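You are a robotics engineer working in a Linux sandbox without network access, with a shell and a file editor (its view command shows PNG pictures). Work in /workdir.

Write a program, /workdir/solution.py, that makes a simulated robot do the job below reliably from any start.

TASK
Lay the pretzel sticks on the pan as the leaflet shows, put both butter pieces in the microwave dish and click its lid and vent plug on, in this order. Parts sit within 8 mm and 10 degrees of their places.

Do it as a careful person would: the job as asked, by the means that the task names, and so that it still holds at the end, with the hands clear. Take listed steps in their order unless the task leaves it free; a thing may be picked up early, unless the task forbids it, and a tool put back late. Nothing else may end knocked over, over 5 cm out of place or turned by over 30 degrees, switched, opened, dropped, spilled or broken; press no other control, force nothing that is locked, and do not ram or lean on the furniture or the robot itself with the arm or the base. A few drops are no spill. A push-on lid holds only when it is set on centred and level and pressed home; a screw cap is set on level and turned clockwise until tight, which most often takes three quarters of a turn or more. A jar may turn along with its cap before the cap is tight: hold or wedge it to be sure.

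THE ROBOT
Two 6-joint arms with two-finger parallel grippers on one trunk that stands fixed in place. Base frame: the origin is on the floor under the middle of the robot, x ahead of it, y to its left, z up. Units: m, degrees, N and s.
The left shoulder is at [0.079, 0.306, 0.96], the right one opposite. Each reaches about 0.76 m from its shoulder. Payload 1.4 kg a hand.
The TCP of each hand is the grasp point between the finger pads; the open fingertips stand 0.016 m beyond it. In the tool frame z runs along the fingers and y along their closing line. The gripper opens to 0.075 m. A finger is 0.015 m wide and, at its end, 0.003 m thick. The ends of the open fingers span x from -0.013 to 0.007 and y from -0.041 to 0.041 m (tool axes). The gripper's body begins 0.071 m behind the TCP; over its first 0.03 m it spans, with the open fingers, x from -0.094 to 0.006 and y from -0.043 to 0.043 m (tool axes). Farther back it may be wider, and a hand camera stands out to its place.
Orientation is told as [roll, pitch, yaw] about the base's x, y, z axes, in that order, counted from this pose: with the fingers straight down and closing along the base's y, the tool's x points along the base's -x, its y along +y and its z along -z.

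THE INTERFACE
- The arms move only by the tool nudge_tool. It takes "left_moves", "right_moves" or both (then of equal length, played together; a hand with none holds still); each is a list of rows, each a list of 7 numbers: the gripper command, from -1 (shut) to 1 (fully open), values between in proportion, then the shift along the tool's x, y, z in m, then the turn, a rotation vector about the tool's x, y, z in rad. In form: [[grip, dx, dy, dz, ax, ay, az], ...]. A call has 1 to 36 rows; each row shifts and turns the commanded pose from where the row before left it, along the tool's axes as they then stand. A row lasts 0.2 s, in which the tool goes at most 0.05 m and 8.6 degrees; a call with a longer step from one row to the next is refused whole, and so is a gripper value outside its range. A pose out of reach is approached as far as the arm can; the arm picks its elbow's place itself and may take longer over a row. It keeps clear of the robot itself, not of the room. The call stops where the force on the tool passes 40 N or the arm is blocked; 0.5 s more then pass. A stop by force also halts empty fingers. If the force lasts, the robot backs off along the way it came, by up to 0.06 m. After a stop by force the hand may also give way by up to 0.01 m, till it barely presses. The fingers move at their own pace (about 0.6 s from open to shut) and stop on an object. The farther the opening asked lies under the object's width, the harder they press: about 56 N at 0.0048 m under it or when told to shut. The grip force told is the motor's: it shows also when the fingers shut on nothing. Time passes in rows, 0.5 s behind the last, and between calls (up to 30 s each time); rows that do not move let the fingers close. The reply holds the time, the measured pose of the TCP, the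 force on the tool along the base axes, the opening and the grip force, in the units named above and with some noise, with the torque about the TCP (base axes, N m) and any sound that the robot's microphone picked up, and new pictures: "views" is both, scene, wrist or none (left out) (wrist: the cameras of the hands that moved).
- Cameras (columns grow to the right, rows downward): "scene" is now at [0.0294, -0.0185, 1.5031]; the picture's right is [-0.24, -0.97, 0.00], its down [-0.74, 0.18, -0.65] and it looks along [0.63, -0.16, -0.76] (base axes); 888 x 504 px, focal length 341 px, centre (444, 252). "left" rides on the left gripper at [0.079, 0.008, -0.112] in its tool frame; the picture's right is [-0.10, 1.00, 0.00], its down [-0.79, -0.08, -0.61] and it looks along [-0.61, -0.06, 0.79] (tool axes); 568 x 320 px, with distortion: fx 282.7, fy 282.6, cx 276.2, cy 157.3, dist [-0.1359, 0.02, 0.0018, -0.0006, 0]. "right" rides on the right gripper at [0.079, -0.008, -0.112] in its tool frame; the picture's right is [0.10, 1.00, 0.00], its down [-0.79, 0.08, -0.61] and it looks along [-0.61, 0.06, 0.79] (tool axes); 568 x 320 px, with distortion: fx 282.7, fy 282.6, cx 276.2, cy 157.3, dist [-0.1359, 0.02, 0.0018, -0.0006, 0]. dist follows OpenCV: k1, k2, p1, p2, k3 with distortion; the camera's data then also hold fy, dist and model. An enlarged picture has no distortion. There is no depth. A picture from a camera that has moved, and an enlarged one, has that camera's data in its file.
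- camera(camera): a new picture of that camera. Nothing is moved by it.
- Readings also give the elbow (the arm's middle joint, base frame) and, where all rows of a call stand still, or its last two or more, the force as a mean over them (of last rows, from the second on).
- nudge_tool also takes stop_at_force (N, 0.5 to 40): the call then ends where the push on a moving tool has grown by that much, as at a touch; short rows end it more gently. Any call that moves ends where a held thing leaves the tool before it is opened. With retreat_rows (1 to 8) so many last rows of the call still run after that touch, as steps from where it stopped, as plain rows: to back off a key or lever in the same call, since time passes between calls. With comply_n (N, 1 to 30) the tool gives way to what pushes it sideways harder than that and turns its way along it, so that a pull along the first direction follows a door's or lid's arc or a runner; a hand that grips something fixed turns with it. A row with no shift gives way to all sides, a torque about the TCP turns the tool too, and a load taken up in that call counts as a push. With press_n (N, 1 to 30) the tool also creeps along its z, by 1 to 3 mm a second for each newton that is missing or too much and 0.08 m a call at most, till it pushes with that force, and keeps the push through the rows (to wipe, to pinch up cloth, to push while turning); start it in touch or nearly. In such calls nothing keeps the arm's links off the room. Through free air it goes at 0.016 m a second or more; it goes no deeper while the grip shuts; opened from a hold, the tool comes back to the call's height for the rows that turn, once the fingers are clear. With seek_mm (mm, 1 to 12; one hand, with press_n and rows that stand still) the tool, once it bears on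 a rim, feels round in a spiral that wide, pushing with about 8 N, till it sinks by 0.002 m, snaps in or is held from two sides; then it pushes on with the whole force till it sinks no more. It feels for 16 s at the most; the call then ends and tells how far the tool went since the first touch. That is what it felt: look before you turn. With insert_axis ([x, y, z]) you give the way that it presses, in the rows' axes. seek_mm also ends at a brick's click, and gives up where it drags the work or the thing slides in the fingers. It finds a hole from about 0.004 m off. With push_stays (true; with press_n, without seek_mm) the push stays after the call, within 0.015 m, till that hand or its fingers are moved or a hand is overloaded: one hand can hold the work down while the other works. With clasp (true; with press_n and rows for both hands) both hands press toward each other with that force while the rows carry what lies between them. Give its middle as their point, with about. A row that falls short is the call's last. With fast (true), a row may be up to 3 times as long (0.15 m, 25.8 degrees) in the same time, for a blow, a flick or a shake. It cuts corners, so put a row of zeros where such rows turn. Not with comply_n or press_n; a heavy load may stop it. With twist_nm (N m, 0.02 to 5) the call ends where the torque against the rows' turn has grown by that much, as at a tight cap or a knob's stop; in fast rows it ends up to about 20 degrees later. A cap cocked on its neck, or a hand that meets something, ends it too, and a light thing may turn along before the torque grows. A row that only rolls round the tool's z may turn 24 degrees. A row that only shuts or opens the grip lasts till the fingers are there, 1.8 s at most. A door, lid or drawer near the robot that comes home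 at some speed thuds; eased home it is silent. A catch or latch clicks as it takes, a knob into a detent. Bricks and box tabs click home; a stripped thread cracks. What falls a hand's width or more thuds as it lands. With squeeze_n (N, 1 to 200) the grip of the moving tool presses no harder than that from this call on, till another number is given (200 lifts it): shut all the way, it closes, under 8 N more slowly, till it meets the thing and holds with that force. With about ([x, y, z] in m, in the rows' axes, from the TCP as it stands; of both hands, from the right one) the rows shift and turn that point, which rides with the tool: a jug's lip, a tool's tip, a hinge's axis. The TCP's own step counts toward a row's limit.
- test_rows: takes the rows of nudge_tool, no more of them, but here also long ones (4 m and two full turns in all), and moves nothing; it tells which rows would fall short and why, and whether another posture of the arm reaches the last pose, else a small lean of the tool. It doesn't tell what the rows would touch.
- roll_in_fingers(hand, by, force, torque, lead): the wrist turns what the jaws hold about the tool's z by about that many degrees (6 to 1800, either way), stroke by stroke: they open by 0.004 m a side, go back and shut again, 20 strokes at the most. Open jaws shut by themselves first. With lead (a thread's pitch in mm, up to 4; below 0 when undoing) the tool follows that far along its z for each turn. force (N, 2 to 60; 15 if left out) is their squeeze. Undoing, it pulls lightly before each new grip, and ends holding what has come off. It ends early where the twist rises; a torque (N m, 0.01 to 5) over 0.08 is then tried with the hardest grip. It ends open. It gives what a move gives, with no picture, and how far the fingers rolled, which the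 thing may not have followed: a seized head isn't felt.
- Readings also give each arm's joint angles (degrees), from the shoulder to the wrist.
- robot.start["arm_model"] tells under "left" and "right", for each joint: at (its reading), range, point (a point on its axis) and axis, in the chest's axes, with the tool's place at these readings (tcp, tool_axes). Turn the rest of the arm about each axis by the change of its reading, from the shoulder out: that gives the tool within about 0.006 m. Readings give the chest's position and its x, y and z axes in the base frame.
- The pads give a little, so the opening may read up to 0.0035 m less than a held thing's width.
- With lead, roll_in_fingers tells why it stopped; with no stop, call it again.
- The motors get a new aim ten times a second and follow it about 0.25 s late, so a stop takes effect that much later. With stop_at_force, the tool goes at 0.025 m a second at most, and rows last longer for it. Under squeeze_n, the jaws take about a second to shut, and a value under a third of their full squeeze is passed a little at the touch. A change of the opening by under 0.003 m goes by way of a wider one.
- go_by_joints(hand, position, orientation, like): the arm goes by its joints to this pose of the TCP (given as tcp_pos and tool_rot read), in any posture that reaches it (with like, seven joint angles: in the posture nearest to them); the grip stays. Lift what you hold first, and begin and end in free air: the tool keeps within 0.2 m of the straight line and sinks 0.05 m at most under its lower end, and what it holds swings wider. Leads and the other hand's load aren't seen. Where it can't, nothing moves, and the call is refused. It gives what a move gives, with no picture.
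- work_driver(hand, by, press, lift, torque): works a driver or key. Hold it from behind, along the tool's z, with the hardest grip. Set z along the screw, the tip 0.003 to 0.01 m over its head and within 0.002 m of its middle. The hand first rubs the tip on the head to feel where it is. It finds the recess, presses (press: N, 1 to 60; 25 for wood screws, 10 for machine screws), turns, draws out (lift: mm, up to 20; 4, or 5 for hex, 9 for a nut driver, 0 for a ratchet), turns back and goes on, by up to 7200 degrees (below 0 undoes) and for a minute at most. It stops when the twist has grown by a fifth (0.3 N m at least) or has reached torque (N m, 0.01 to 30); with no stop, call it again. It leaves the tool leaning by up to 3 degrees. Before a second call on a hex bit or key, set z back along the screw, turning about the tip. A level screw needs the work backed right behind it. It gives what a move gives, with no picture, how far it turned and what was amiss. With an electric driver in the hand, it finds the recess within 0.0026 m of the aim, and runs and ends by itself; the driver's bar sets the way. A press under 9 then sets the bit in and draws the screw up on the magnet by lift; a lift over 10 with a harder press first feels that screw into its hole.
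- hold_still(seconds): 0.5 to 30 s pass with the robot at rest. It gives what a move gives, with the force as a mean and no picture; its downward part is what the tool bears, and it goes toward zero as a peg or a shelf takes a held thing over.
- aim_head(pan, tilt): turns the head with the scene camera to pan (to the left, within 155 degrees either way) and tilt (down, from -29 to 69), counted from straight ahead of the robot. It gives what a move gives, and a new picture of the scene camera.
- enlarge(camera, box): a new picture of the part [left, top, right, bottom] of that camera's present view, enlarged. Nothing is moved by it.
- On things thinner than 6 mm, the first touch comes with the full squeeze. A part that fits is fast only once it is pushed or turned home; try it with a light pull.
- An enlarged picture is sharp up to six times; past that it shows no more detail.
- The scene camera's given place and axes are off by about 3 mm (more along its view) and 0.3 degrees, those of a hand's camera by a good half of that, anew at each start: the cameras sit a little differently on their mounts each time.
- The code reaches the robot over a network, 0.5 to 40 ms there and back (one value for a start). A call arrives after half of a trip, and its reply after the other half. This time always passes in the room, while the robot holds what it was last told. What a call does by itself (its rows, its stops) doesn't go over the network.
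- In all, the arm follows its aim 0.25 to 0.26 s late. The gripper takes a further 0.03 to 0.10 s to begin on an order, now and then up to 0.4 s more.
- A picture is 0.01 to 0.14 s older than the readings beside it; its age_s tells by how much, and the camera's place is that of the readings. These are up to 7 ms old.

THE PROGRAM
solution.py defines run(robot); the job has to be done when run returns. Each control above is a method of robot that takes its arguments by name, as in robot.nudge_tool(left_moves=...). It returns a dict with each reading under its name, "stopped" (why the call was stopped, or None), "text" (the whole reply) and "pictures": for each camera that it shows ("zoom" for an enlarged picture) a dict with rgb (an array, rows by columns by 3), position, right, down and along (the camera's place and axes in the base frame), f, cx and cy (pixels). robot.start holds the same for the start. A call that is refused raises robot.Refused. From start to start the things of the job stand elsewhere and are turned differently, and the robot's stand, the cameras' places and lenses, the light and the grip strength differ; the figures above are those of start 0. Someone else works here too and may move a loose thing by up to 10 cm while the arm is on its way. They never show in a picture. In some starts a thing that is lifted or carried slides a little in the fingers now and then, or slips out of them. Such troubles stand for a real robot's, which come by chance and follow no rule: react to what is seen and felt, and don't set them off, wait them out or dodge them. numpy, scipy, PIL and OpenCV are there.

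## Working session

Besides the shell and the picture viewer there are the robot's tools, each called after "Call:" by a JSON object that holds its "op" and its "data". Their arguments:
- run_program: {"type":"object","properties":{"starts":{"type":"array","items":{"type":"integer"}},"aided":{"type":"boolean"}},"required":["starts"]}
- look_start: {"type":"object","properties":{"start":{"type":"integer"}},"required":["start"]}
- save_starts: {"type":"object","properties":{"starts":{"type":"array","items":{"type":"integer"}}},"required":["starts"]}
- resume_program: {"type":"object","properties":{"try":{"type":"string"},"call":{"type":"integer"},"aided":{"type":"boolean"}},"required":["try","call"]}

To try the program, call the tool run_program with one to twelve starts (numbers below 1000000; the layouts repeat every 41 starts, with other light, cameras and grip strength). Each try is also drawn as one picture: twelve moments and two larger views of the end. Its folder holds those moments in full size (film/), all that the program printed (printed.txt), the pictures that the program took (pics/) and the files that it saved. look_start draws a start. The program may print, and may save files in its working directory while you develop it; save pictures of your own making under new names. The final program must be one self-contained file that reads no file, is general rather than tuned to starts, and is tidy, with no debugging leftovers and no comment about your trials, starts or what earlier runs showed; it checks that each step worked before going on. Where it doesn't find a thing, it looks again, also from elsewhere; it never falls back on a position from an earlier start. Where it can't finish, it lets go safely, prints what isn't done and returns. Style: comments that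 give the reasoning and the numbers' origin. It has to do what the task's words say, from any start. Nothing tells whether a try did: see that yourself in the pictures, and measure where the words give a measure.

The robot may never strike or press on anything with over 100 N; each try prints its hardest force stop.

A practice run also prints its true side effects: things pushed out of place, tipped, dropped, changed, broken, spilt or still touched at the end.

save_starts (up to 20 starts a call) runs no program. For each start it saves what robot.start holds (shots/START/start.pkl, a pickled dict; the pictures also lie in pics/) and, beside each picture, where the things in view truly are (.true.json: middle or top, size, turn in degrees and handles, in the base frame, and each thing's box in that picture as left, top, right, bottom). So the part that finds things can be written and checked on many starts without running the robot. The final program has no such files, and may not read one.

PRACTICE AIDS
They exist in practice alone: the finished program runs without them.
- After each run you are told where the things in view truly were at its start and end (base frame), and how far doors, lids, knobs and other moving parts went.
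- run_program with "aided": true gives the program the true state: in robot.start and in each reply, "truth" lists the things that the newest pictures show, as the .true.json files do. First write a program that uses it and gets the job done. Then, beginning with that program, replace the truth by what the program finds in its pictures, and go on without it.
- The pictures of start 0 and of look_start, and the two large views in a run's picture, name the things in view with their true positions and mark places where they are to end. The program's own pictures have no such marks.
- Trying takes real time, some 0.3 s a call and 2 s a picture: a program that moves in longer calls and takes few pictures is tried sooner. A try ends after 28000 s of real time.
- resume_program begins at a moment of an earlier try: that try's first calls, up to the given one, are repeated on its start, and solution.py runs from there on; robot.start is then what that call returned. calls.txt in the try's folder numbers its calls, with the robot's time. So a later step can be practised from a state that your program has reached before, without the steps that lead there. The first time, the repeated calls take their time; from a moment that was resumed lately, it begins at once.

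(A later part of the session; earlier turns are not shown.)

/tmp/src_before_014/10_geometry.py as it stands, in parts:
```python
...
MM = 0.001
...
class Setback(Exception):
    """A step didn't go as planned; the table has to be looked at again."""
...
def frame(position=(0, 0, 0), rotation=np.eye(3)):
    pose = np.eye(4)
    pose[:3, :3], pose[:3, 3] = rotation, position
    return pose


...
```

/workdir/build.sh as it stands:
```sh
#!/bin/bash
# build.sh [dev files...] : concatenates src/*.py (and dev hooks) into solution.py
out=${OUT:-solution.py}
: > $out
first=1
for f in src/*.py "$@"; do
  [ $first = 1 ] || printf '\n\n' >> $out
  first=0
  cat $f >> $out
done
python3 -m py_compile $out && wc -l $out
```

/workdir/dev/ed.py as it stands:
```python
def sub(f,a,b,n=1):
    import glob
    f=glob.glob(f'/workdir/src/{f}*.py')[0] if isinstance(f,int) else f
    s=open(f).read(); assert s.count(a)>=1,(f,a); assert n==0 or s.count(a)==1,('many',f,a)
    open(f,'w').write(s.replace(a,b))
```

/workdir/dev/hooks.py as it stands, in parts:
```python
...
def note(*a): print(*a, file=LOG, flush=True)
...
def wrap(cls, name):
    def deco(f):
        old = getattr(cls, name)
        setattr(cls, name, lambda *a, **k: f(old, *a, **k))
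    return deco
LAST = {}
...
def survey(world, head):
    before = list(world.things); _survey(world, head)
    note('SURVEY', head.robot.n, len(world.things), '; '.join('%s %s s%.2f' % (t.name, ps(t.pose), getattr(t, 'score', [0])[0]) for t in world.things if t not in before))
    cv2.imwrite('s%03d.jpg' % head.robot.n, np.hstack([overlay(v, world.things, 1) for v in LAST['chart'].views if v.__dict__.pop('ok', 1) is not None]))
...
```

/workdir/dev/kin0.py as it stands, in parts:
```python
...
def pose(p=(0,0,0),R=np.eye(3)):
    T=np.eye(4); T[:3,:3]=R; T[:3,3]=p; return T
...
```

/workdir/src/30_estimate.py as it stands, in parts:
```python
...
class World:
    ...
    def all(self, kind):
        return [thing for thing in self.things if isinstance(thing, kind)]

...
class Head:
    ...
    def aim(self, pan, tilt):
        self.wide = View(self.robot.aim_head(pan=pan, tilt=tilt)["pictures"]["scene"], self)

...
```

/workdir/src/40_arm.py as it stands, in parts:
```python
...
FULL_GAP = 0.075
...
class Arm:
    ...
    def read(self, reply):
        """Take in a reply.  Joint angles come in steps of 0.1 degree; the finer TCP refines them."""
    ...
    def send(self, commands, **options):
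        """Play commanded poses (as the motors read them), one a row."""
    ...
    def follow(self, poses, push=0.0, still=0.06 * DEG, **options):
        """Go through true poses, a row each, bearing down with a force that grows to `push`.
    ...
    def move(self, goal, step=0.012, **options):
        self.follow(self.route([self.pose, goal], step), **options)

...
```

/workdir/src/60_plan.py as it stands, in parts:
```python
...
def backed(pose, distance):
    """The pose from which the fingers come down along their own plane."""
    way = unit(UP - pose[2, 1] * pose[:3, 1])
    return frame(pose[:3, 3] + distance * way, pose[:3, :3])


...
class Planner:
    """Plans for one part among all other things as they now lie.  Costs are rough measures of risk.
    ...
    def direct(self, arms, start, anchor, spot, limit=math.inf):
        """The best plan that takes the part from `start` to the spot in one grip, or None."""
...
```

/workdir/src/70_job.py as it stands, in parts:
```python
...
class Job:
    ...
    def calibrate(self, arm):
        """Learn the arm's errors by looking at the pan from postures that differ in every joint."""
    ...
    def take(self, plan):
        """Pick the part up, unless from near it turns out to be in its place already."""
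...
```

Call:
{"op": "run_program", "data": {"starts": [44,45,55,66,69,71,73,8], "aided": true}}

```text
start 44: the program ran to its end; ended at 658 s after 246 calls; force stops 0; side effects: salted stick broken; salted stick broken; picture: runs/016_start44/film.png
truly, at the start (base frame, m): fluted pan middle [0.414, -0.098, 0.734], turned -85.0 degrees; salted pretzel stick middle [0.41, 0.389, 0.751], turned 0.0 degrees; rye pretzel stick middle [0.411, 0.201, 0.751], turned -1.0 degrees; salted pretzel stick middle [0.414, 0.342, 0.751], turned -1.0 degrees; rye pretzel stick middle [0.405, 0.295, 0.751], turned 1.0 degrees; salted pretzel stick middle [0.288, 0.11, 0.746], turned 169.0 degrees; rye pretzel stick middle [0.268, 0.25, 0.737], turned -108.0 degrees; salted pretzel stick middle [0.413, 0.248, 0.751], turned 0.0 degrees; microwave dish middle [0.382, -0.398, 0.748], turned -84.0 degrees; whole butter stick middle [0.286, -0.452, 0.747], turned -90.0 degrees; half butter stick middle [0.286, -0.298, 0.747], turned 152.0 degrees; microwave dish lid middle [0.496, -0.405, 0.737], turned -95.0 degrees; vent plug middle [0.28, -0.065, 0.736], turned -91.0 degrees; butter board middle [0.285, -0.407, 0.728], turned -90.0 degrees; plug rest middle [0.277, -0.21, 0.731], turned -90.0 degrees; dough board middle [0.41, 0.248, 0.732], turned -90.0 degrees
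truly, at the end (base frame, m): fluted pan middle [0.414, -0.098, 0.734], turned -85.0 degrees; salted pretzel stick middle [0.41, 0.391, 0.751], turned 0.0 degrees; rye pretzel stick middle [0.411, 0.201, 0.751], turned -1.0 degrees; salted pretzel stick middle [0.417, -0.138, 0.741], turned 4.0 degrees; rye pretzel stick middle [0.405, 0.295, 0.751], turned 1.0 degrees; salted pretzel stick middle [0.425, -0.221, 0.741], turned 5.0 degrees; rye pretzel stick middle [0.268, 0.25, 0.737], turned -108.0 degrees; salted pretzel stick middle [0.413, 0.243, 0.751], turned 0.0 degrees; microwave dish middle [0.382, -0.398, 0.748], turned -84.0 degrees; whole butter stick middle [0.286, -0.452, 0.747], turned -90.0 degrees; half butter stick middle [0.286, -0.298, 0.747], turned 152.0 degrees; microwave dish lid middle [0.496, -0.405, 0.737], turned -95.0 degrees; vent plug middle [0.28, -0.065, 0.736], turned -91.0 degrees; butter board middle [0.285, -0.407, 0.728], turned -90.0 degrees; caddy handle middle [0.292, -0.655, 0.751], turned 0.0 degrees; caddy slat middle [0.347, -0.65, 0.753], turned -90.0 degrees
Setback: the right arm stopped in row 2 (right hand): the held thing left the tool; the commanded pose is now the measured one
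Setback: the left arm stopped in row 2 (left hand): the held thing left the tool; the commanded pose is now the measured one
Setback: the left arm stopped in row 2 (left hand): the held thing left the tool; the commanded pose is now the measured one
Setback: the left arm stopped in row 2 (left hand): the held thing left the tool; the commanded pose is now the measured one
Setback: the left arm stopped in row 2 (left hand): the held thing left the tool; the commanded pose is now the measured one
Setback: the salted stick is not where it was expected
Setback: the fingers missed the salted stick
Setback: from near, the grip planned for the salted stick looks poor
Setback: the fingers missed the salted stick
Setback: the salted stick is not where it was expected
Setback: the fingers missed the salted stick
Setback: the fingers missed the salted stick
Setback: from near, the grip planned for the salted stick looks poor
Setback: the fingers missed the salted stick
Setback: from near, the grip planned for the salted stick looks poor
Not done: the salted stick, and all that comes after it.

start 45: the program ran to its end; ended at 985 s after 328 calls; force stops 0; side effects: salted stick broken; salted stick broken; salted stick broken; picture: runs/016_start45/film.png
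truly, at the start (base frame, m): fluted pan middle [0.439, -0.042, 0.734], turned -90.0 degrees; salted pretzel stick middle [0.437, 0.443, 0.751], turned -5.0 degrees; rye pretzel stick middle [0.425, 0.301, 0.751], turned -152.0 degrees; salted pretzel stick middle [0.437, 0.396, 0.751], turned -6.0 degrees; rye pretzel stick middle [0.275, 0.303, 0.737], turned 87.0 degrees; salted pretzel stick middle [0.413, 0.21, 0.751], turned -4.0 degrees; rye pretzel stick middle [0.418, 0.162, 0.751], turned -5.0 degrees; salted pretzel stick middle [0.248, 0.125, 0.737], turned -82.0 degrees; microwave dish middle [0.38, -0.347, 0.748], turned -93.0 degrees; whole butter stick middle [0.27, -0.403, 0.747], turned -93.0 degrees; half butter stick middle [0.245, -0.285, 0.747], turned 43.0 degrees; microwave dish lid middle [0.48, -0.369, 0.737], turned -89.0 degrees; vent plug middle [0.267, -0.064, 0.736], turned 2.0 degrees; plug rest middle [0.277, -0.16, 0.731], turned -90.0 degrees; dough board middle [0.425, 0.303, 0.732], turned -95.0 degrees; butter board middle [0.273, -0.358, 0.728], turned -93.0 degrees
truly, at the end (base frame, m): fluted pan middle [0.439, -0.041, 0.734], turned -90.0 degrees; salted pretzel stick middle [0.439, 0.441, 0.751], turned -5.0 degrees; rye pretzel stick middle [0.431, 0.3, 0.751], turned -151.0 degrees; salted pretzel stick middle [0.439, -0.082, 0.741], turned 0.0 degrees; rye pretzel stick middle [0.275, 0.303, 0.737], turned 87.0 degrees; salted pretzel stick middle [0.446, 0.199, 0.751], turned -1.0 degrees; rye pretzel stick middle [0.428, 0.161, 0.751], turned -4.0 degrees; salted pretzel stick middle [0.436, -0.163, 0.741], turned 0.0 degrees; microwave dish middle [0.38, -0.347, 0.748], turned -93.0 degrees; whole butter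 stick middle [0.27, -0.403, 0.747], turned -93.0 degrees; half butter stick middle [0.245, -0.285, 0.747], turned 43.0 degrees; microwave dish lid middle [0.48, -0.369, 0.737], turned -89.0 degrees; vent plug middle [0.267, -0.064, 0.736], turned 2.0 degrees; caddy handle middle [0.292, -0.605, 0.751], turned 0.0 degrees; caddy slat middle [0.347, -0.6, 0.753], turned -90.0 degrees; butter board middle [0.273, -0.358, 0.728], turned -93.0 degrees
Setback: the right arm stopped in row 2 (right hand): the held thing left the tool; the commanded pose is now the measured one
Setback: the right arm stopped in row 2 (right hand): the held thing left the tool; the commanded pose is now the measured one
Setback: the left arm stopped in row 2 (left hand): the held thing left the tool; the commanded pose is now the measured one
Setback: the left arm stopped in row 2 (left hand): the held thing left the tool; the commanded pose is now the measured one
Setback: the left arm stopped in row 2 (left hand): the held thing left the tool; the commanded pose is now the measured one
Setback: the fingers missed the salted stick
Setback: the salted stick is not where it was expected
Setback: the salted stick is not where it was expected
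Setback: the fingers missed the salted stick
Setback: the left arm stopped in row 2 (left hand): the held thing left the tool; the commanded pose is now the measured one
Setback: from near, the grip planned for the salted stick looks poor
Setback: the fingers missed the salted stick
Setback: the fingers missed the salted stick
Setback: the fingers missed the salted stick
Setback: the salted stick is not where it was expected
Setback: the salted stick is not where it was expected
Setback: the salted stick is not where it was expected
Setback: from near, the grip planned for the salted stick looks poor
Setback: the fingers didn't get down beside the salted stick
Setback: the fingers missed the salted stick
Setback: from near, the grip planned for the salted stick looks poor
Setback: the salted stick is not where it was expected
Not done: the salted stick, and all that comes after it.

start 55: the program ran to its end; ended at 674 s after 258 calls; force stops 0; side effects: salted stick broken; salted stick broken; picture: runs/016_start55/film.png
truly, at the start (base frame, m): fluted pan middle [0.47, -0.005, 0.734], turned -90.0 degrees; salted pretzel stick middle [0.46, 0.489, 0.751], turned 0.0 degrees; rye pretzel stick middle [0.329, 0.034, 0.737], turned 92.0 degrees; salted pretzel stick middle [0.464, 0.442, 0.751], turned -1.0 degrees; rye pretzel stick middle [0.337, 0.39, 0.737], turned 101.0 degrees; salted pretzel stick middle [0.456, 0.254, 0.751], turned 1.0 degrees; rye pretzel stick middle [0.452, 0.157, 0.737], turned -180.0 degrees; salted pretzel stick middle [0.479, 0.353, 0.751], turned 0.0 degrees; microwave dish middle [0.441, -0.286, 0.748], turned -88.0 degrees; whole butter stick middle [0.31, -0.317, 0.746], turned 99.0 degrees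; half butter stick middle [0.664, -0.049, 0.741], turned 36.0 degrees; microwave dish lid middle [0.545, -0.305, 0.737], turned -90.0 degrees; vent plug middle [0.33, 0.264, 0.736], turned -127.0 degrees; plug rest middle [0.327, -0.11, 0.731], turned -90.0 degrees; butter board middle [0.348, -0.303, 0.728], turned -94.0 degrees; dough board middle [0.46, 0.348, 0.732], turned -90.0 degrees
truly, at the end (base frame, m): fluted pan middle [0.47, -0.005, 0.734], turned -90.0 degrees; salted pretzel stick middle [0.461, 0.493, 0.751], turned 0.0 degrees; rye pretzel stick middle [0.329, 0.034, 0.737], turned 92.0 degrees; salted pretzel stick middle [0.468, -0.127, 0.741], turned 0.0 degrees; rye pretzel stick middle [0.337, 0.39, 0.737], turned 101.0 degrees; salted pretzel stick middle [0.463, 0.258, 0.749], turned 0.0 degrees; rye pretzel stick middle [0.452, 0.157, 0.737], turned -180.0 degrees; salted pretzel stick middle [0.468, -0.044, 0.741], turned 0.0 degrees; microwave dish middle [0.441, -0.286, 0.748], turned -88.0 degrees; whole butter stick middle [0.31, -0.317, 0.746], turned 99.0 degrees; half butter stick middle [0.664, -0.049, 0.741], turned 36.0 degrees; microwave dish lid middle [0.545, -0.305, 0.737], turned -90.0 degrees; vent plug middle [0.33, 0.264, 0.736], turned -127.0 degrees; caddy handle middle [0.342, -0.555, 0.751], turned 0.0 degrees; caddy slat middle [0.397, -0.55, 0.753], turned -90.0 degrees; caddy slat middle [0.442, -0.55, 0.753], turned -90.0 degrees
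Setback: the left arm stopped in row 2 (left hand): the held thing left the tool; the commanded pose is now the measured one
Setback: the left arm stopped in row 2 (left hand): the held thing left the tool; the commanded pose is now the measured one
Setback: the fingers missed the salted stick
Setback: from near, the grip planned for the salted stick looks poor
Setback: the fingers missed the salted stick
Setback: the salted stick is not where it was expected
Setback: from near, the grip planned for the salted stick looks poor
Setback: the fingers missed the salted stick
Setback: the fingers missed the salted stick
Setback: the fingers missed the salted stick
Setback: the salted stick is not where it was expected
Setback: the fingers missed the salted stick
Setback: the fingers missed the salted stick
Setback: the fingers didn't get down beside the salted stick
Setback: the fingers didn't get down beside the salted stick
Not done: the salted stick, and all that comes after it.

start 66: the program ran to its end; ended at 558 s after 170 calls; force stops 0; side effects: salted stick broken; salted stick broken; salted stick broken; salted stick broken; picture: runs/016_start66/film.png
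truly, at the start (base frame, m): fluted pan middle [0.42, -0.055, 0.734], turned -90.0 degrees; salted pretzel stick middle [0.423, 0.441, 0.751], turned 2.0 degrees; rye pretzel stick middle [0.43, 0.253, 0.751], turned 1.0 degrees; salted pretzel stick middle [0.429, 0.394, 0.751], turned 1.0 degrees; rye pretzel stick middle [0.421, 0.346, 0.751], turned 3.0 degrees; salted pretzel stick middle [0.426, 0.206, 0.751], turned 3.0 degrees; rye pretzel stick middle [0.318, 0.367, 0.737], turned 90.0 degrees; salted pretzel stick middle [0.263, 0.199, 0.737], turned 77.0 degrees; microwave dish middle [0.39, -0.361, 0.748], turned -93.0 degrees; whole butter stick middle [0.27, -0.371, 0.747], turned 106.0 degrees; half butter stick middle [0.561, -0.069, 0.741], turned 63.0 degrees; microwave dish lid middle [0.518, -0.357, 0.737], turned -90.0 degrees; vent plug middle [0.327, -0.243, 0.735], turned 59.0 degrees; butter board middle [0.29, -0.355, 0.728], turned -89.0 degrees; plug rest middle [0.277, -0.16, 0.731], turned -90.0 degrees; leaflet middle [0.659, -0.335, 0.83], turned -92.0 degrees
truly, at the end (base frame, m): fluted pan middle [0.42, -0.055, 0.734], turned -90.0 degrees; salted pretzel stick middle [0.424, 0.442, 0.751], turned 2.0 degrees; rye pretzel stick middle [0.43, 0.253, 0.751], turned 1.0 degrees; salted pretzel stick middle [0.429, 0.393, 0.751], turned 1.0 degrees; rye pretzel stick middle [0.421, 0.346, 0.751], turned 3.0 degrees; salted pretzel stick middle [0.425, 0.206, 0.751], turned 3.0 degrees; rye pretzel stick middle [0.318, 0.367, 0.737], turned 90.0 degrees; salted pretzel stick middle [0.264, 0.199, 0.737], turned 78.0 degrees; microwave dish middle [0.39, -0.361, 0.748], turned -93.0 degrees; whole butter stick middle [0.27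, -0.371, 0.747], turned 106.0 degrees; half butter stick middle [0.561, -0.069, 0.741], turned 63.0 degrees; microwave dish lid middle [0.518, -0.357, 0.737], turned -90.0 degrees; vent plug middle [0.327, -0.243, 0.735], turned 59.0 degrees; caddy handle middle [0.292, -0.605, 0.751], turned 0.0 degrees; caddy slat middle [0.347, -0.6, 0.753], turned -90.0 degrees; butter board middle [0.29, -0.355, 0.728], turned -89.0 degrees
Setback: the right arm stopped in row 2 (right hand): the held thing left the tool; the commanded pose is now the measured one
Setback: the fingers missed the salted stick
Setback: the fingers missed the salted stick
Setback: the left arm stopped in row 2 (left hand): the held thing left the tool; the commanded pose is now the measured one
Setback: the right arm stopped in row 2 (right hand): the held thing left the tool; the commanded pose is now the measured one
Setback: the left arm stopped in row 2 (left hand): the held thing left the tool; the commanded pose is now the measured one
Setback: from near, the grip planned for the salted stick looks poor
Setback: the salted stick is not where it was expected
Setback: the fingers missed the salted stick
Setback: the salted stick is not where it was expected
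Setback: the salted stick is not where it was expected
Setback: the fingers missed the salted stick
Not done: the salted stick, and all that comes after it.

start 69: the program ran to its end; ended at 562 s after 198 calls; force stops 0; side effects: salted stick broken; picture: runs/016_start69/film.png
truly, at the start (base frame, m): fluted pan middle [0.513, 0.034, 0.734], turned -89.0 degrees; salted pretzel stick middle [0.44, 0.549, 0.751], turned 12.0 degrees; rye pretzel stick middle [0.545, 0.357, 0.751], turned -175.0 degrees; salted pretzel stick middle [0.615, 0.503, 0.737], turned -89.0 degrees; rye pretzel stick middle [0.505, 0.445, 0.751], turned 1.0 degrees; salted pretzel stick middle [0.376, 0.365, 0.737], turned 71.0 degrees; rye pretzel stick middle [0.512, 0.293, 0.751], turned 8.0 degrees; salted pretzel stick middle [0.381, 0.152, 0.737], turned -96.0 degrees; microwave dish middle [0.49, -0.255, 0.748], turned -90.0 degrees; whole butter stick middle [0.374, -0.287, 0.747], turned 108.0 degrees; half butter stick middle [0.398, -0.165, 0.747], turned -142.0 degrees; microwave dish lid middle [0.588, -0.276, 0.737], turned -91.0 degrees; vent plug middle [0.326, 0.02, 0.736], turned 109.0 degrees; plug rest middle [0.377, -0.06, 0.731], turned -90.0 degrees; butter board middle [0.39, -0.255, 0.728], turned -90.0 degrees; dough board middle [0.51, 0.398, 0.732], turned -90.0 degrees
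truly, at the end (base frame, m): fluted pan middle [0.513, 0.035, 0.734], turned -89.0 degrees; salted pretzel stick middle [0.438, 0.555, 0.751], turned 13.0 degrees; rye pretzel stick middle [0.546, 0.356, 0.751], turned -175.0 degrees; salted pretzel stick middle [0.615, 0.503, 0.737], turned -89.0 degrees; rye pretzel stick middle [0.505, 0.444, 0.751], turned 2.0 degrees; salted pretzel stick middle [0.517, -0.086, 0.741], turned 2.0 degrees; rye pretzel stick middle [0.513, 0.292, 0.751], turned 8.0 degrees; salted pretzel stick middle [0.361, 0.233, 0.737], turned -96.0 degrees; microwave dish middle [0.49, -0.255, 0.748], turned -90.0 degrees; whole butter stick middle [0.374, -0.287, 0.747], turned 108.0 degrees; half butter stick middle [0.398, -0.165, 0.747], turned -142.0 degrees; microwave dish lid middle [0.588, -0.276, 0.737], turned -91.0 degrees; vent plug middle [0.326, 0.02, 0.736], turned 109.0 degrees; caddy handle middle [0.392, -0.505, 0.751], turned 0.0 degrees; caddy slat middle [0.447, -0.5, 0.753], turned -90.0 degrees; caddy slat middle [0.492, -0.5, 0.753], turned -90.0 degrees
Setback: the salted stick is not where it was expected
Setback: the left arm stopped in row 2 (left hand): the held thing left the tool; the commanded pose is now the measured one
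Setback: the left arm stopped in row 2 (left hand): the held thing left the tool; the commanded pose is now the measured one
Setback: the fingers missed the salted stick
Setback: the left arm stopped in row 2 (left hand): the held thing left the tool; the commanded pose is now the measured one
Setback: the salted stick is not where it was expected
Setback: the salted stick is not where it was expected
Setback: the salted stick is not where it was expected
Setback: the fingers missed the salted stick
Setback: the salted stick is not where it was expected
Setback: the fingers missed the salted stick
Setback: the fingers missed the salted stick
Setback: the left arm stopped in row 2 (left hand): the held thing left the tool; the commanded pose is now the measured one
Setback: from near, the grip planned for the salted stick looks poor
Not done: the salted stick, and all that comes after it.

start 71: the program ran to its end; ended at 506 s after 191 calls; force stops 0; side effects: salted stick broken; salted stick broken; salted stick broken; salted stick broken; picture: runs/016_start71/film.png
truly, at the start (base frame, m): fluted pan middle [0.635, -0.012, 0.734], turned -89.0 degrees; salted pretzel stick middle [0.565, 0.472, 0.751], turned 2.0 degrees; rye pretzel stick middle [0.571, 0.284, 0.751], turned 1.0 degrees; salted pretzel stick middle [0.57, 0.425, 0.751], turned 1.0 degrees; rye pretzel stick middle [0.562, 0.378, 0.751], turned 3.0 degrees; salted pretzel stick middle [0.567, 0.237, 0.751], turned 3.0 degrees; rye pretzel stick middle [0.577, 0.19, 0.751], turned 1.0 degrees; salted pretzel stick middle [0.572, 0.331, 0.751], turned 1.0 degrees; microwave dish middle [0.59, -0.305, 0.748], turned -90.0 degrees; whole butter stick middle [0.437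, -0.352, 0.741], turned 85.0 degrees; half butter stick middle [0.513, -0.278, 0.747], turned 69.0 degrees; microwave dish lid middle [0.7, -0.306, 0.737], turned -85.0 degrees; vent plug middle [0.438, -0.175, 0.736], turned 100.0 degrees; dough board middle [0.569, 0.331, 0.732], turned -88.0 degrees; caddy handle middle [0.492, -0.555, 0.751], turned 0.0 degrees; caddy slat middle [0.547, -0.55, 0.753], turned -90.0 degrees
truly, at the end (base frame, m): fluted pan middle [0.635, -0.012, 0.734], turned -89.0 degrees; salted pretzel stick middle [0.566, 0.484, 0.751], turned 1.0 degrees; rye pretzel stick middle [0.571, 0.284, 0.751], turned 1.0 degrees; salted pretzel stick middle [0.569, 0.426, 0.751], turned 1.0 degrees; rye pretzel stick middle [0.562, 0.378, 0.751], turned 3.0 degrees; salted pretzel stick middle [0.45, 0.057, 0.737], turned -89.0 degrees; rye pretzel stick middle [0.577, 0.19, 0.751], turned 1.0 degrees; salted pretzel stick middle [0.572, 0.332, 0.751], turned 1.0 degrees; microwave dish middle [0.59, -0.305, 0.748], turned -90.0 degrees; whole butter stick middle [0.437, -0.352, 0.741], turned 85.0 degrees; half butter stick middle [0.513, -0.278, 0.747], turned 69.0 degrees; microwave dish lid middle [0.7, -0.306, 0.737], turned -85.0 degrees; vent plug middle [0.438, -0.175, 0.736], turned 100.0 degrees; caddy handle middle [0.492, -0.555, 0.751], turned 0.0 degrees; caddy slat middle [0.547, -0.55, 0.753], turned -90.0 degrees; butter board middle [0.49, -0.305, 0.728], turned -90.0 degrees
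Setback: the left arm stopped in row 2 (left hand): the held thing left the tool; the commanded pose is now the measured one
Setback: the left arm stopped in row 2 (left hand): the held thing left the tool; the commanded pose is now the measured one
Setback: the right arm stopped in row 2 (right hand): the held thing left the tool; the commanded pose is now the measured one
Setback: the salted stick is not where it was expected
Setback: the fingers missed the salted stick
Setback: the left arm stopped in row 2 (left hand): the held thing left the tool; the commanded pose is now the measured one
Setback: the fingers missed the salted stick
Setback: the salted stick is not where it was expected
Setback: the salted stick is not where it was expected
Setback: the fingers missed the salted stick
Setback: the fingers missed the salted stick
Not done: the salted stick, and all that comes after it.

start 73: the program ran to its end; ended at 799 s after 282 calls; force stops 0; side effects: salted stick broken; salted stick broken; picture: runs/016_start73/film.png
truly, at the start (base frame, m): fluted pan middle [0.517, -0.018, 0.734], turned -89.0 degrees; salted pretzel stick middle [0.51, 0.489, 0.751], turned 0.0 degrees; rye pretzel stick middle [0.457, 0.324, 0.751], turned -160.0 degrees; salted pretzel stick middle [0.514, 0.442, 0.751], turned -1.0 degrees; rye pretzel stick middle [0.505, 0.395, 0.751], turned 1.0 degrees; salted pretzel stick middle [0.506, 0.254, 0.751], turned 1.0 degrees; rye pretzel stick middle [0.515, 0.207, 0.751], turned -1.0 degrees; salted pretzel stick middle [0.386, 0.194, 0.737], turned -94.0 degrees; microwave dish middle [0.49, -0.315, 0.748], turned -98.0 degrees; whole butter stick middle [0.39, -0.35, 0.747], turned -90.0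 degrees; half butter stick middle [0.348, -0.171, 0.745], turned -30.0 degrees; microwave dish lid middle [0.595, -0.305, 0.737], turned -90.0 degrees; vent plug middle [0.363, -0.241, 0.742], turned 122.0 degrees; plug rest middle [0.377, -0.11, 0.731], turned -90.0 degrees; dough board middle [0.51, 0.348, 0.732], turned -90.0 degrees; butter board middle [0.39, -0.305, 0.728], turned -90.0 degrees
truly, at the end (base frame, m): fluted pan middle [0.517, -0.018, 0.734], turned -89.0 degrees; salted pretzel stick middle [0.567, 0.477, 0.748], turned -2.0 degrees; rye pretzel stick middle [0.457, 0.324, 0.751], turned -160.0 degrees; salted pretzel stick middle [0.516, -0.06, 0.741], turned 1.0 degrees; rye pretzel stick middle [0.505, 0.395, 0.751], turned 1.0 degrees; salted pretzel stick middle [0.518, -0.141, 0.741], turned 1.0 degrees; rye pretzel stick middle [0.515, 0.207, 0.751], turned -1.0 degrees; salted pretzel stick middle [0.389, 0.194, 0.737], turned -94.0 degrees; microwave dish middle [0.49, -0.315, 0.748], turned -98.0 degrees; whole butter stick middle [0.39, -0.35, 0.747], turned -90.0 degrees; half butter stick middle [0.348, -0.171, 0.745], turned -30.0 degrees; microwave dish lid middle [0.595, -0.305, 0.737], turned -90.0 degrees; vent plug middle [0.363, -0.241, 0.742], turned 122.0 degrees; caddy handle middle [0.392, -0.555, 0.751], turned 0.0 degrees; caddy slat middle [0.447, -0.55, 0.753], turned -90.0 degrees; butter board middle [0.39, -0.305, 0.728], turned -90.0 degrees
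Setback: the right arm stopped in row 2 (right hand): the held thing left the tool; the commanded pose is now the measured one
Setback: the salted stick is not where it was expected
Setback: the salted stick is not where it was expected
Setback: the left arm stopped in row 2 (left hand): the held thing left the tool; the commanded pose is now the measured one
Setback: the fingers missed the salted stick
Setback: from near, the grip planned for the salted stick looks poor
Setback: the salted stick is not where it was expected
Setback: from near, the grip planned for the salted stick looks poor
Setback: the fingers missed the salted stick
Setback: the left arm stopped in row 2 (left hand): the held thing left the tool; the commanded pose is now the measured one
Setback: the left arm stopped in row 2 (left hand): the held thing left the tool; the commanded pose is now the measured one
Setback: the left arm stopped in row 2 (left hand): the held thing left the tool; the commanded pose is now the measured one
Setback: the left arm stopped in row 2 (left hand): the held thing left the tool; the commanded pose is now the measured one
Setback: the salted stick is not where it was expected
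Setback: the salted stick is not where it was expected
Not done: the salted stick, and all that comes after it.

start 8: the program ran to its end; ended at 504 s after 169 calls; force stops 0; side effects: salted stick broken; picture: runs/016_start8/film.png
truly, at the start (base frame, m): fluted pan middle [0.418, -0.157, 0.734], turned -86.0 degrees; salted pretzel stick middle [0.43, 0.337, 0.751], turned -8.0 degrees; rye pretzel stick middle [0.404, 0.151, 0.751], turned -9.0 degrees; salted pretzel stick middle [0.427, 0.29, 0.751], turned -9.0 degrees; rye pretzel stick middle [0.411, 0.245, 0.751], turned -7.0 degrees; salted pretzel stick middle [0.392, 0.105, 0.751], turned -7.0 degrees; rye pretzel stick middle [0.253, 0.034, 0.737], turned 98.0 degrees; salted pretzel stick middle [0.412, 0.197, 0.751], turned -9.0 degrees; microwave dish middle [0.39, -0.46, 0.748], turned -87.0 degrees; whole butter stick middle [0.25, -0.523, 0.746], turned 69.0 degrees; half butter stick middle [0.29, -0.378, 0.747], turned -90.0 degrees; microwave dish lid middle [0.495, -0.455, 0.737], turned -90.0 degrees; vent plug middle [0.234, -0.433, 0.736], turned 86.0 degrees; plug rest middle [0.277, -0.26, 0.731], turned -90.0 degrees; butter board middle [0.29, -0.455, 0.728], turned -90.0 degrees; dough board middle [0.409, 0.197, 0.732], turned -98.0 degrees
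truly, at the end (base frame, m): fluted pan middle [0.418, -0.157, 0.734], turned -86.0 degrees; salted pretzel stick middle [0.43, 0.337, 0.751], turned -8.0 degrees; rye pretzel stick middle [0.404, 0.151, 0.751], turned -9.0 degrees; salted pretzel stick middle [0.427, 0.29, 0.751], turned -9.0 degrees; rye pretzel stick middle [0.411, 0.245, 0.751], turned -7.0 degrees; salted pretzel stick middle [0.392, 0.106, 0.751], turned -7.0 degrees; rye pretzel stick middle [0.253, 0.034, 0.737], turned 98.0 degrees; salted pretzel stick middle [0.412, 0.197, 0.751], turned -9.0 degrees; microwave dish middle [0.39, -0.46, 0.748], turned -87.0 degrees; whole butter stick middle [0.25, -0.523, 0.746], turned 69.0 degrees; half butter stick middle [0.29, -0.378, 0.747], turned -90.0 degrees; microwave dish lid middle [0.495, -0.455, 0.737], turned -90.0 degrees; vent plug middle [0.234, -0.433, 0.736], turned 86.0 degrees; butter board middle [0.29, -0.455, 0.728], turned -90.0 degrees; caddy handle middle [0.292, -0.705, 0.751], turned 0.0 degrees; caddy slat middle [0.347, -0.7, 0.753], turned -90.0 degrees
Setback: the right arm stopped in row 2 (right hand): the held thing left the tool; the commanded pose is now the measured one
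Setback: the salted stick is not where it was expected
Setback: the fingers missed the salted stick
Setback: the fingers missed the salted stick
Setback: the fingers missed the salted stick
Setback: the fingers missed the salted stick
Setback: the salted stick is not where it was expected
Setback: the fingers missed the salted stick
Setback: the fingers missed the salted stick
Setback: the salted stick is not where it was expected
Setback: the fingers missed the salted stick
Setback: from near, the grip planned for the salted stick looks poor
Not done: the salted stick, and all that comes after it.
```

```bash
cd /workdir && cat > dev/x1.py <<'P'
def ramp(a, b, st): return list(np.arange(a, b - 1e-6, -st))
REG = [(4, [21.5] * 2), (7.9, [22] * 2), (7.9, [24.5] * 6 + [21.4] * 2), (7.9, [30] + ramp(30, 21, .5)), (200, [30] + ramp(30, 21, .5)), (2.5, [21] * 2), (7.9, [30] + ramp(30, 21, 1))]
def raw(s, seq, **k):
    r = s.robot.nudge_tool(**{s.name + '_moves': [[2 * o * MM / FULL_GAP - 1, 0, 0, 0, 0, 0, 0] for o in seq]}, **k); s.read(r)
    if r['stopped']: s.command = s.reading
    return '%.1f/%.0f%s' % (s.gap * 1e3, r[s.name + '_gripper_force'], '!' if r['stopped'] else ''), r['clock']
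@wrap(Arm, 'grip')
def _(old, s, opening, **k):
    if 'squeeze_n' not in k: return old(s, opening, **k)
    q, seq = REG[LAST['i']]; out = []
    for _ in range(9):
        _, t0 = raw(s, [40] * 25)
        a, t1 = raw(s, seq, squeeze_n=q); b, _ = raw(s, seq[-1:] * 8)
        out.append(a + ('' if a == b else '>' + b))
    note('EXP', LAST['i'], '%.1fs' % (t1 - t0), *out)
    old(s, 0.04); s.move(backed(s.pose, 0.04))
    raise Setback('exp')
@wrap(Job, 'do')
def _(old, s):
    for arm in s.arms: arm.move(arm.park, 0.045)
    s.head.aim(0, 58); survey(s.world, s.head); arm = s.arms[0]; s.calibrate(arm)
    for LAST['i'], p in enumerate(s.world.all(Stick)):
        try: s.take(Planner(s.world, p).direct([arm], p.place, None, p.place))
        except Exception as e: note(e)
P
./build.sh dev/hooks.py dev/x1.py
```

```text
2270 solution.py
```

Call:
{"op": "run_program", "data": {"starts": [44,71,73], "aided": true}}

```text
start 44: the program ran to its end; ended at 862 s after 263 calls; force stops 0; side effects: salted stick broken; rye stick broken; salted stick broken; salted stick broken; picture: runs/017_start44/film.png
truly, at the start (base frame, m): fluted pan middle [0.414, -0.098, 0.734], turned -85.0 degrees; salted pretzel stick middle [0.41, 0.389, 0.751], turned 0.0 degrees; rye pretzel stick middle [0.411, 0.201, 0.751], turned -1.0 degrees; salted pretzel stick middle [0.414, 0.342, 0.751], turned -1.0 degrees; rye pretzel stick middle [0.405, 0.295, 0.751], turned 1.0 degrees; salted pretzel stick middle [0.288, 0.11, 0.746], turned 169.0 degrees; rye pretzel stick middle [0.268, 0.25, 0.737], turned -108.0 degrees; salted pretzel stick middle [0.413, 0.248, 0.751], turned 0.0 degrees; microwave dish middle [0.382, -0.398, 0.748], turned -84.0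 degrees; whole butter stick middle [0.286, -0.452, 0.747], turned -90.0 degrees; half butter stick middle [0.286, -0.298, 0.747], turned 152.0 degrees; microwave dish lid middle [0.496, -0.405, 0.737], turned -95.0 degrees; vent plug middle [0.28, -0.065, 0.736], turned -91.0 degrees; butter board middle [0.285, -0.407, 0.728], turned -90.0 degrees; plug rest middle [0.277, -0.21, 0.731], turned -90.0 degrees; dough board middle [0.41, 0.248, 0.732], turned -90.0 degrees
truly, at the end (base frame, m): fluted pan middle [0.414, -0.098, 0.734], turned -85.0 degrees; salted pretzel stick middle [0.41, 0.387, 0.751], turned 1.0 degrees; rye pretzel stick middle [0.411, 0.201, 0.751], turned -1.0 degrees; salted pretzel stick middle [0.414, 0.342, 0.751], turned -1.0 degrees; rye pretzel stick middle [0.405, 0.295, 0.751], turned 2.0 degrees; salted pretzel stick middle [0.288, 0.111, 0.746], turned 169.0 degrees; rye pretzel stick middle [0.266, 0.251, 0.737], turned -108.0 degrees; salted pretzel stick middle [0.413, 0.248, 0.751], turned 0.0 degrees; microwave dish middle [0.382, -0.398, 0.748], turned -84.0 degrees; whole butter stick middle [0.286, -0.452, 0.747], turned -90.0 degrees; half butter stick middle [0.286, -0.298, 0.747], turned 152.0 degrees; microwave dish lid middle [0.496, -0.405, 0.737], turned -95.0 degrees; vent plug middle [0.28, -0.065, 0.736], turned -91.0 degrees; dough board middle [0.41, 0.248, 0.732], turned -90.0 degrees; caddy handle middle [0.292, -0.655, 0.751], turned 0.0 degrees; butter board middle [0.285, -0.407, 0.728], turned -90.0 degrees

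start 71: the program ran to its end; ended at 866 s after 268 calls; force stops 0; side effects: salted stick broken; rye stick broken; salted stick broken; rye stick broken; picture: runs/017_start71/film.png
truly, at the start (base frame, m): fluted pan middle [0.635, -0.012, 0.734], turned -89.0 degrees; salted pretzel stick middle [0.565, 0.472, 0.751], turned 2.0 degrees; rye pretzel stick middle [0.571, 0.284, 0.751], turned 1.0 degrees; salted pretzel stick middle [0.57, 0.425, 0.751], turned 1.0 degrees; rye pretzel stick middle [0.562, 0.378, 0.751], turned 3.0 degrees; salted pretzel stick middle [0.567, 0.237, 0.751], turned 3.0 degrees; rye pretzel stick middle [0.577, 0.19, 0.751], turned 1.0 degrees; salted pretzel stick middle [0.572, 0.331, 0.751], turned 1.0 degrees; microwave dish middle [0.59, -0.305, 0.748], turned -90.0 degrees; whole butter stick middle [0.437, -0.352, 0.741], turned 85.0 degrees; half butter stick middle [0.513, -0.278, 0.747], turned 69.0 degrees; microwave dish lid middle [0.7, -0.306, 0.737], turned -85.0 degrees; vent plug middle [0.438, -0.175, 0.736], turned 100.0 degrees; dough board middle [0.569, 0.331, 0.732], turned -88.0 degrees; caddy handle middle [0.492, -0.555, 0.751], turned 0.0 degrees; caddy slat middle [0.547, -0.55, 0.753], turned -90.0 degrees
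truly, at the end (base frame, m): fluted pan middle [0.635, -0.012, 0.734], turned -89.0 degrees; salted pretzel stick middle [0.565, 0.472, 0.751], turned 1.0 degrees; rye pretzel stick middle [0.571, 0.287, 0.751], turned 1.0 degrees; salted pretzel stick middle [0.57, 0.421, 0.751], turned 0.0 degrees; rye pretzel stick middle [0.563, 0.376, 0.751], turned 3.0 degrees; salted pretzel stick middle [0.567, 0.24, 0.751], turned 3.0 degrees; rye pretzel stick middle [0.577, 0.191, 0.751], turned 1.0 degrees; salted pretzel stick middle [0.572, 0.332, 0.751], turned 1.0 degrees; microwave dish middle [0.59, -0.305, 0.748], turned -90.0 degrees; whole butter stick middle [0.437, -0.352, 0.741], turned 85.0 degrees; half butter stick middle [0.513, -0.278, 0.747], turned 69.0 degrees; microwave dish lid middle [0.7, -0.306, 0.737], turned -85.0 degrees; vent plug middle [0.438, -0.175, 0.736], turned 100.0 degrees; dough board middle [0.569, 0.332, 0.732], turned -89.0 degrees; leaflet middle [0.847, 0.204, 0.83], turned -85.0 degrees; caddy handle middle [0.492, -0.555, 0.751], turned 0.0 degrees

start 73: the program ran to its end; ended at 764 s after 235 calls; force stops 0; side effects: salted stick broken; rye stick broken; salted stick broken; rye stick broken; picture: runs/017_start73/film.png
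truly, at the start (base frame, m): fluted pan middle [0.517, -0.018, 0.734], turned -89.0 degrees; salted pretzel stick middle [0.51, 0.489, 0.751], turned 0.0 degrees; rye pretzel stick middle [0.457, 0.324, 0.751], turned -160.0 degrees; salted pretzel stick middle [0.514, 0.442, 0.751], turned -1.0 degrees; rye pretzel stick middle [0.505, 0.395, 0.751], turned 1.0 degrees; salted pretzel stick middle [0.506, 0.254, 0.751], turned 1.0 degrees; rye pretzel stick middle [0.515, 0.207, 0.751], turned -1.0 degrees; salted pretzel stick middle [0.386, 0.194, 0.737], turned -94.0 degrees; microwave dish middle [0.49, -0.315, 0.748], turned -98.0 degrees; whole butter stick middle [0.39, -0.35, 0.747], turned -90.0 degrees; half butter stick middle [0.348, -0.171, 0.745], turned -30.0 degrees; microwave dish lid middle [0.595, -0.305, 0.737], turned -90.0 degrees; vent plug middle [0.363, -0.241, 0.742], turned 122.0 degrees; plug rest middle [0.377, -0.11, 0.731], turned -90.0 degrees; dough board middle [0.51, 0.348, 0.732], turned -90.0 degrees; butter board middle [0.39, -0.305, 0.728], turned -90.0 degrees
truly, at the end (base frame, m): fluted pan middle [0.517, -0.018, 0.734], turned -89.0 degrees; salted pretzel stick middle [0.51, 0.489, 0.751], turned 0.0 degrees; rye pretzel stick middle [0.456, 0.326, 0.751], turned -159.0 degrees; salted pretzel stick middle [0.514, 0.442, 0.751], turned -1.0 degrees; rye pretzel stick middle [0.505, 0.394, 0.751], turned 1.0 degrees; salted pretzel stick middle [0.506, 0.254, 0.751], turned 1.0 degrees; rye pretzel stick middle [0.515, 0.212, 0.751], turned 0.0 degrees; salted pretzel stick middle [0.362, 0.099, 0.737], turned -94.0 degrees; microwave dish middle [0.49, -0.315, 0.748], turned -98.0 degrees; whole butter stick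 middle [0.39, -0.35, 0.747], turned -90.0 degrees; half butter stick middle [0.348, -0.171, 0.745], turned -30.0 degrees; microwave dish lid middle [0.595, -0.305, 0.737], turned -90.0 degrees; vent plug middle [0.363, -0.241, 0.742], turned 122.0 degrees; dough board middle [0.51, 0.348, 0.732], turned -90.0 degrees; leaflet middle [0.748, 0.242, 0.83], turned -85.0 degrees; caddy handle middle [0.392, -0.555, 0.751], turned 0.0 degrees
```

```bash
cd /workdir && grep -h EXP runs/017*/log.txt | sort -s -k2,2
```

```text
EXP 0 1.8s 24.1/2!>23.8/11! 24.1/0!>22.1/5 22.8/6!>22.4/4 23.1/3>23.1/2 24.1/0!>21.8/5 22.1/4 22.8/2>22.8/3 24.1/0!>22.1/4 22.8/2
EXP 0 2.1s 24.5/0!>22.0/5 24.2/0!>22.0/4 22.9/3 22.6/3 22.0/5 22.0/4 22.3/4 22.3/4 22.9/3
EXP 1 1.9s 22.1/0!>22.1/0 21.1/0 21.1/0 22.4/0 22.4/0 23.5/0 21.4/0 22.4/0 21.4/0
EXP 1 2.1s 24.5/0!>22.3/5 22.6/5>22.6/4 22.6/4>22.6/5 22.6/5>22.6/4 22.3/5>22.3/6 24.8/0!>22.3/5 22.6/5>22.6/4 22.6/4 22.3/5>22.3/4
EXP 1 2.3s 22.4/5>22.4/4 22.6/5>22.6/4 22.1/5>22.1/6 24.7/0!>22.6/4 22.6/3>22.6/4 22.1/5!>22.1/5 22.4/5 22.6/4 22.1/5!>22.1/5
EXP 2 2.7s 21.8/0!>21.8/0 21.1/0 22.8/0 21.8/0 20.7/0 20.7/0 21.8/0 20.7/0 20.7/1>20.7/0
EXP 2 3.4s 21.7/7 24.8/0!>21.7/3 24.2/0!>22.0/3 21.1/5>21.7/4 21.4/1 20.8/2 20.8/1 21.1/1 21.1/1
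EXP 2 3.5s 24.4/0!>21.6/12 21.6/1 20.8/1 21.3/2>21.3/1 21.6/0>21.6/1 20.8/1 21.1/2>20.8/2 23.4/0>21.6/1 22.6/0
EXP 3 11.3s 19.7/4>20.4/2 21.4/2 20.7/1>20.7/2 21.1/1!>21.1/2 21.1/1 20.7/1 18.7/5>21.4/1 20.7/2>20.7/1 21.1/0
EXP 3 6.3s 22.0/4 21.7/4 21.7/4 22.6/0>21.4/1 21.1/0 21.7/0 21.4/0 24.2/0>21.1/0 20.1/0
EXP 3 5.1s 21.8/3>19.8/4! 21.3/0 21.8/0 20.3/0 21.6/0 21.6/0 21.3/0 21.3/0 21.3/0
EXP 4 5.5s 21.8/4>21.8/3 21.8/0!>21.8/0 21.8/0 21.4/0 21.1/0 21.4/0 21.4/0 20.7/0 21.4/0
EXP 4 11.1s 21.7/6 19.5/4>20.8/1 21.1/1!>21.1/1 21.1/2>21.1/1 21.4/1 20.8/1 21.1/1 23.6/0>20.8/2 21.1/2
EXP 4 5.0s 21.3/1>21.3/2 20.8/2 20.8/0 20.8/0 21.6/0>21.3/0 21.3/0 21.6/0 21.1/0 20.8/0
EXP 5 1.9s 24.1/2 24.5/1>24.5/2 24.1/2 22.1/11>21.4/7 23.1/4 21.8/11>23.1/11! 21.4/6>21.8/6 21.8/5 21.8/5
EXP 5 1.9s 22.0/5 22.3/5>22.3/6 22.3/5 22.3/5 23.2/4>23.2/3 22.3/5 22.3/5 22.3/5>22.3/6 23.2/4
EXP 5 1.9s 24.7/2>24.7/1 24.2/3>24.2/2 21.3/8>23.7/14! 24.2/2>23.9/2 21.6/6 24.2/2>24.2/1 21.6/6 24.2/2 21.6/6
EXP 6 3.1s 23.8/6!>21.8/4 21.8/4 20.7/9>21.8/4 24.5/2>19.4/7 21.8/2>21.8/3 19.0/8>21.4/3 21.1/3 21.8/2 21.4/2
EXP 6 3.8s 22.6/4 21.7/0!>21.7/0 20.8/0 19.8/0>20.8/0 22.9/0>21.4/0 20.5/0 24.2/0>21.1/0 19.5/1>21.4/0 21.4/0
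EXP 6 3.3s 22.9/4 21.1/0!>21.1/0 22.4/0>20.8/0 20.0/0>20.8/0 22.1/0>20.8/0 22.4/0 20.3/0 21.1/0 20.0/0>21.1/0
```

```bash
cd /workdir && grep -B8 'EXP 1' runs/017_start44/log.txt | grep -v look | sed 's/  */ /g' | cut -c1-140 | head -7; python3 - <<'P'
exec(open('dev/ed.py').read())
s=open('dev/x1.py').read()
a=s.index('def ramp'); b=s.index('def raw')
s=s[:a]+'REG = [(3, 23), (5, 23), (4, 22.5), (3, 22), (2.5, 21), (5, 22), (7, 23.6)]\nRNG = np.random.default_rng(1)\n'+s[b:]
s=s.replace("return '%.1f/%.0f%s' % (s.gap * 1e3, r[s.name + '_gripper_force'], '!' if r['stopped'] else ''), r['clock']","return round(s.gap * 1e3, 1), r[s.name + '_gripper_force'], int(bool(r['stopped']))")
a=s.index("    q, seq = REG"); b=s.index("    old(s, 0.04)")
s=s[:a]+'''    q, o = REG[LAST['i']]; out = []; p0 = s.pose.copy()
    for n in range(24):
        s.opening = RNG.uniform(.037, .042); s.send([s.command] * 4)
        s.follow([p0 @ frame((0, 0.002 * (-1) ** n, 0))])
        out.append([raw(s, [o] * 2, squeeze_n=q), raw(s, [o] * 8), raw(s, [o] * 8)])
    note('EXP', (q, o, out))
'''+s[b:]
open('dev/x1.py','w').write(s)
P
cat > dev/exp.py <<'P'
import sys,glob
for q,o,out in sorted([eval(l[4:]) for f in glob.glob(f'runs/{sys.argv[1]}*/log.txt') for l in open(f) if l.startswith('EXP')],key=lambda e:e[:2]):
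    print(q,o,' '.join(''.join('abcd'[i]*x[2] for i,x in enumerate(g))+'%.0f'%g[-1][1] for g in out),'| end',[g[-1][:2] for g in out[-2:]],'max',max(x[1] for g in out for x in g),'min',min(x[0] for g in out for x in g))
P
./build.sh dev/hooks.py dev/x1.py
```

```text
 l 53 n7 (0.370 0.246 0.805 p15 y0 r-0) miss [-2. -0.6 -1. -0. 0.1 0. ] F [ 0.4 -0.2 1.9] gap 74.8 
 l 55 n3 (0.409 0.245 0.786 p15 y-0 r-0) miss [ 1.6 0.6 0. 0.4 -0. -0.1] F [-3.5 0.2 0.6] gap 53.0 
 l 57 n1 (0.409 0.245 0.783 p15 y-0 r-0) miss [ 1.6 0.5 0.9 0.3 -0.4 -0.1] F [ 0.5 -0.2 1.8] gap 43.9 
 l 58 n1 (0.409 0.245 0.783 p15 y-0 r-0) miss [ 0.4 -0.1 0.1 -0. -0.1 -0.1] F [-0.5 -0.5 1. ] gap 43.9 
 l 59 n4 (0.409 0.245 0.760 p15 y-0 r-0) miss [ 0.1 -0.1 0.9 -0. -0. 0. ] F [ 0.6 -0.7 1.4] gap 43.9 
 !! 61 stopped in row 2 (left hand): the held thing left the tool; the commanded pose is now the measured one ['stopped in row 2 (left hand)
EXP 1 1.9s 22.1/0!>22.1/0 21.1/0 21.1/0 22.4/0 22.4/0 23.5/0 21.4/0 22.4/0 21.4/0
2270 solution.py
```

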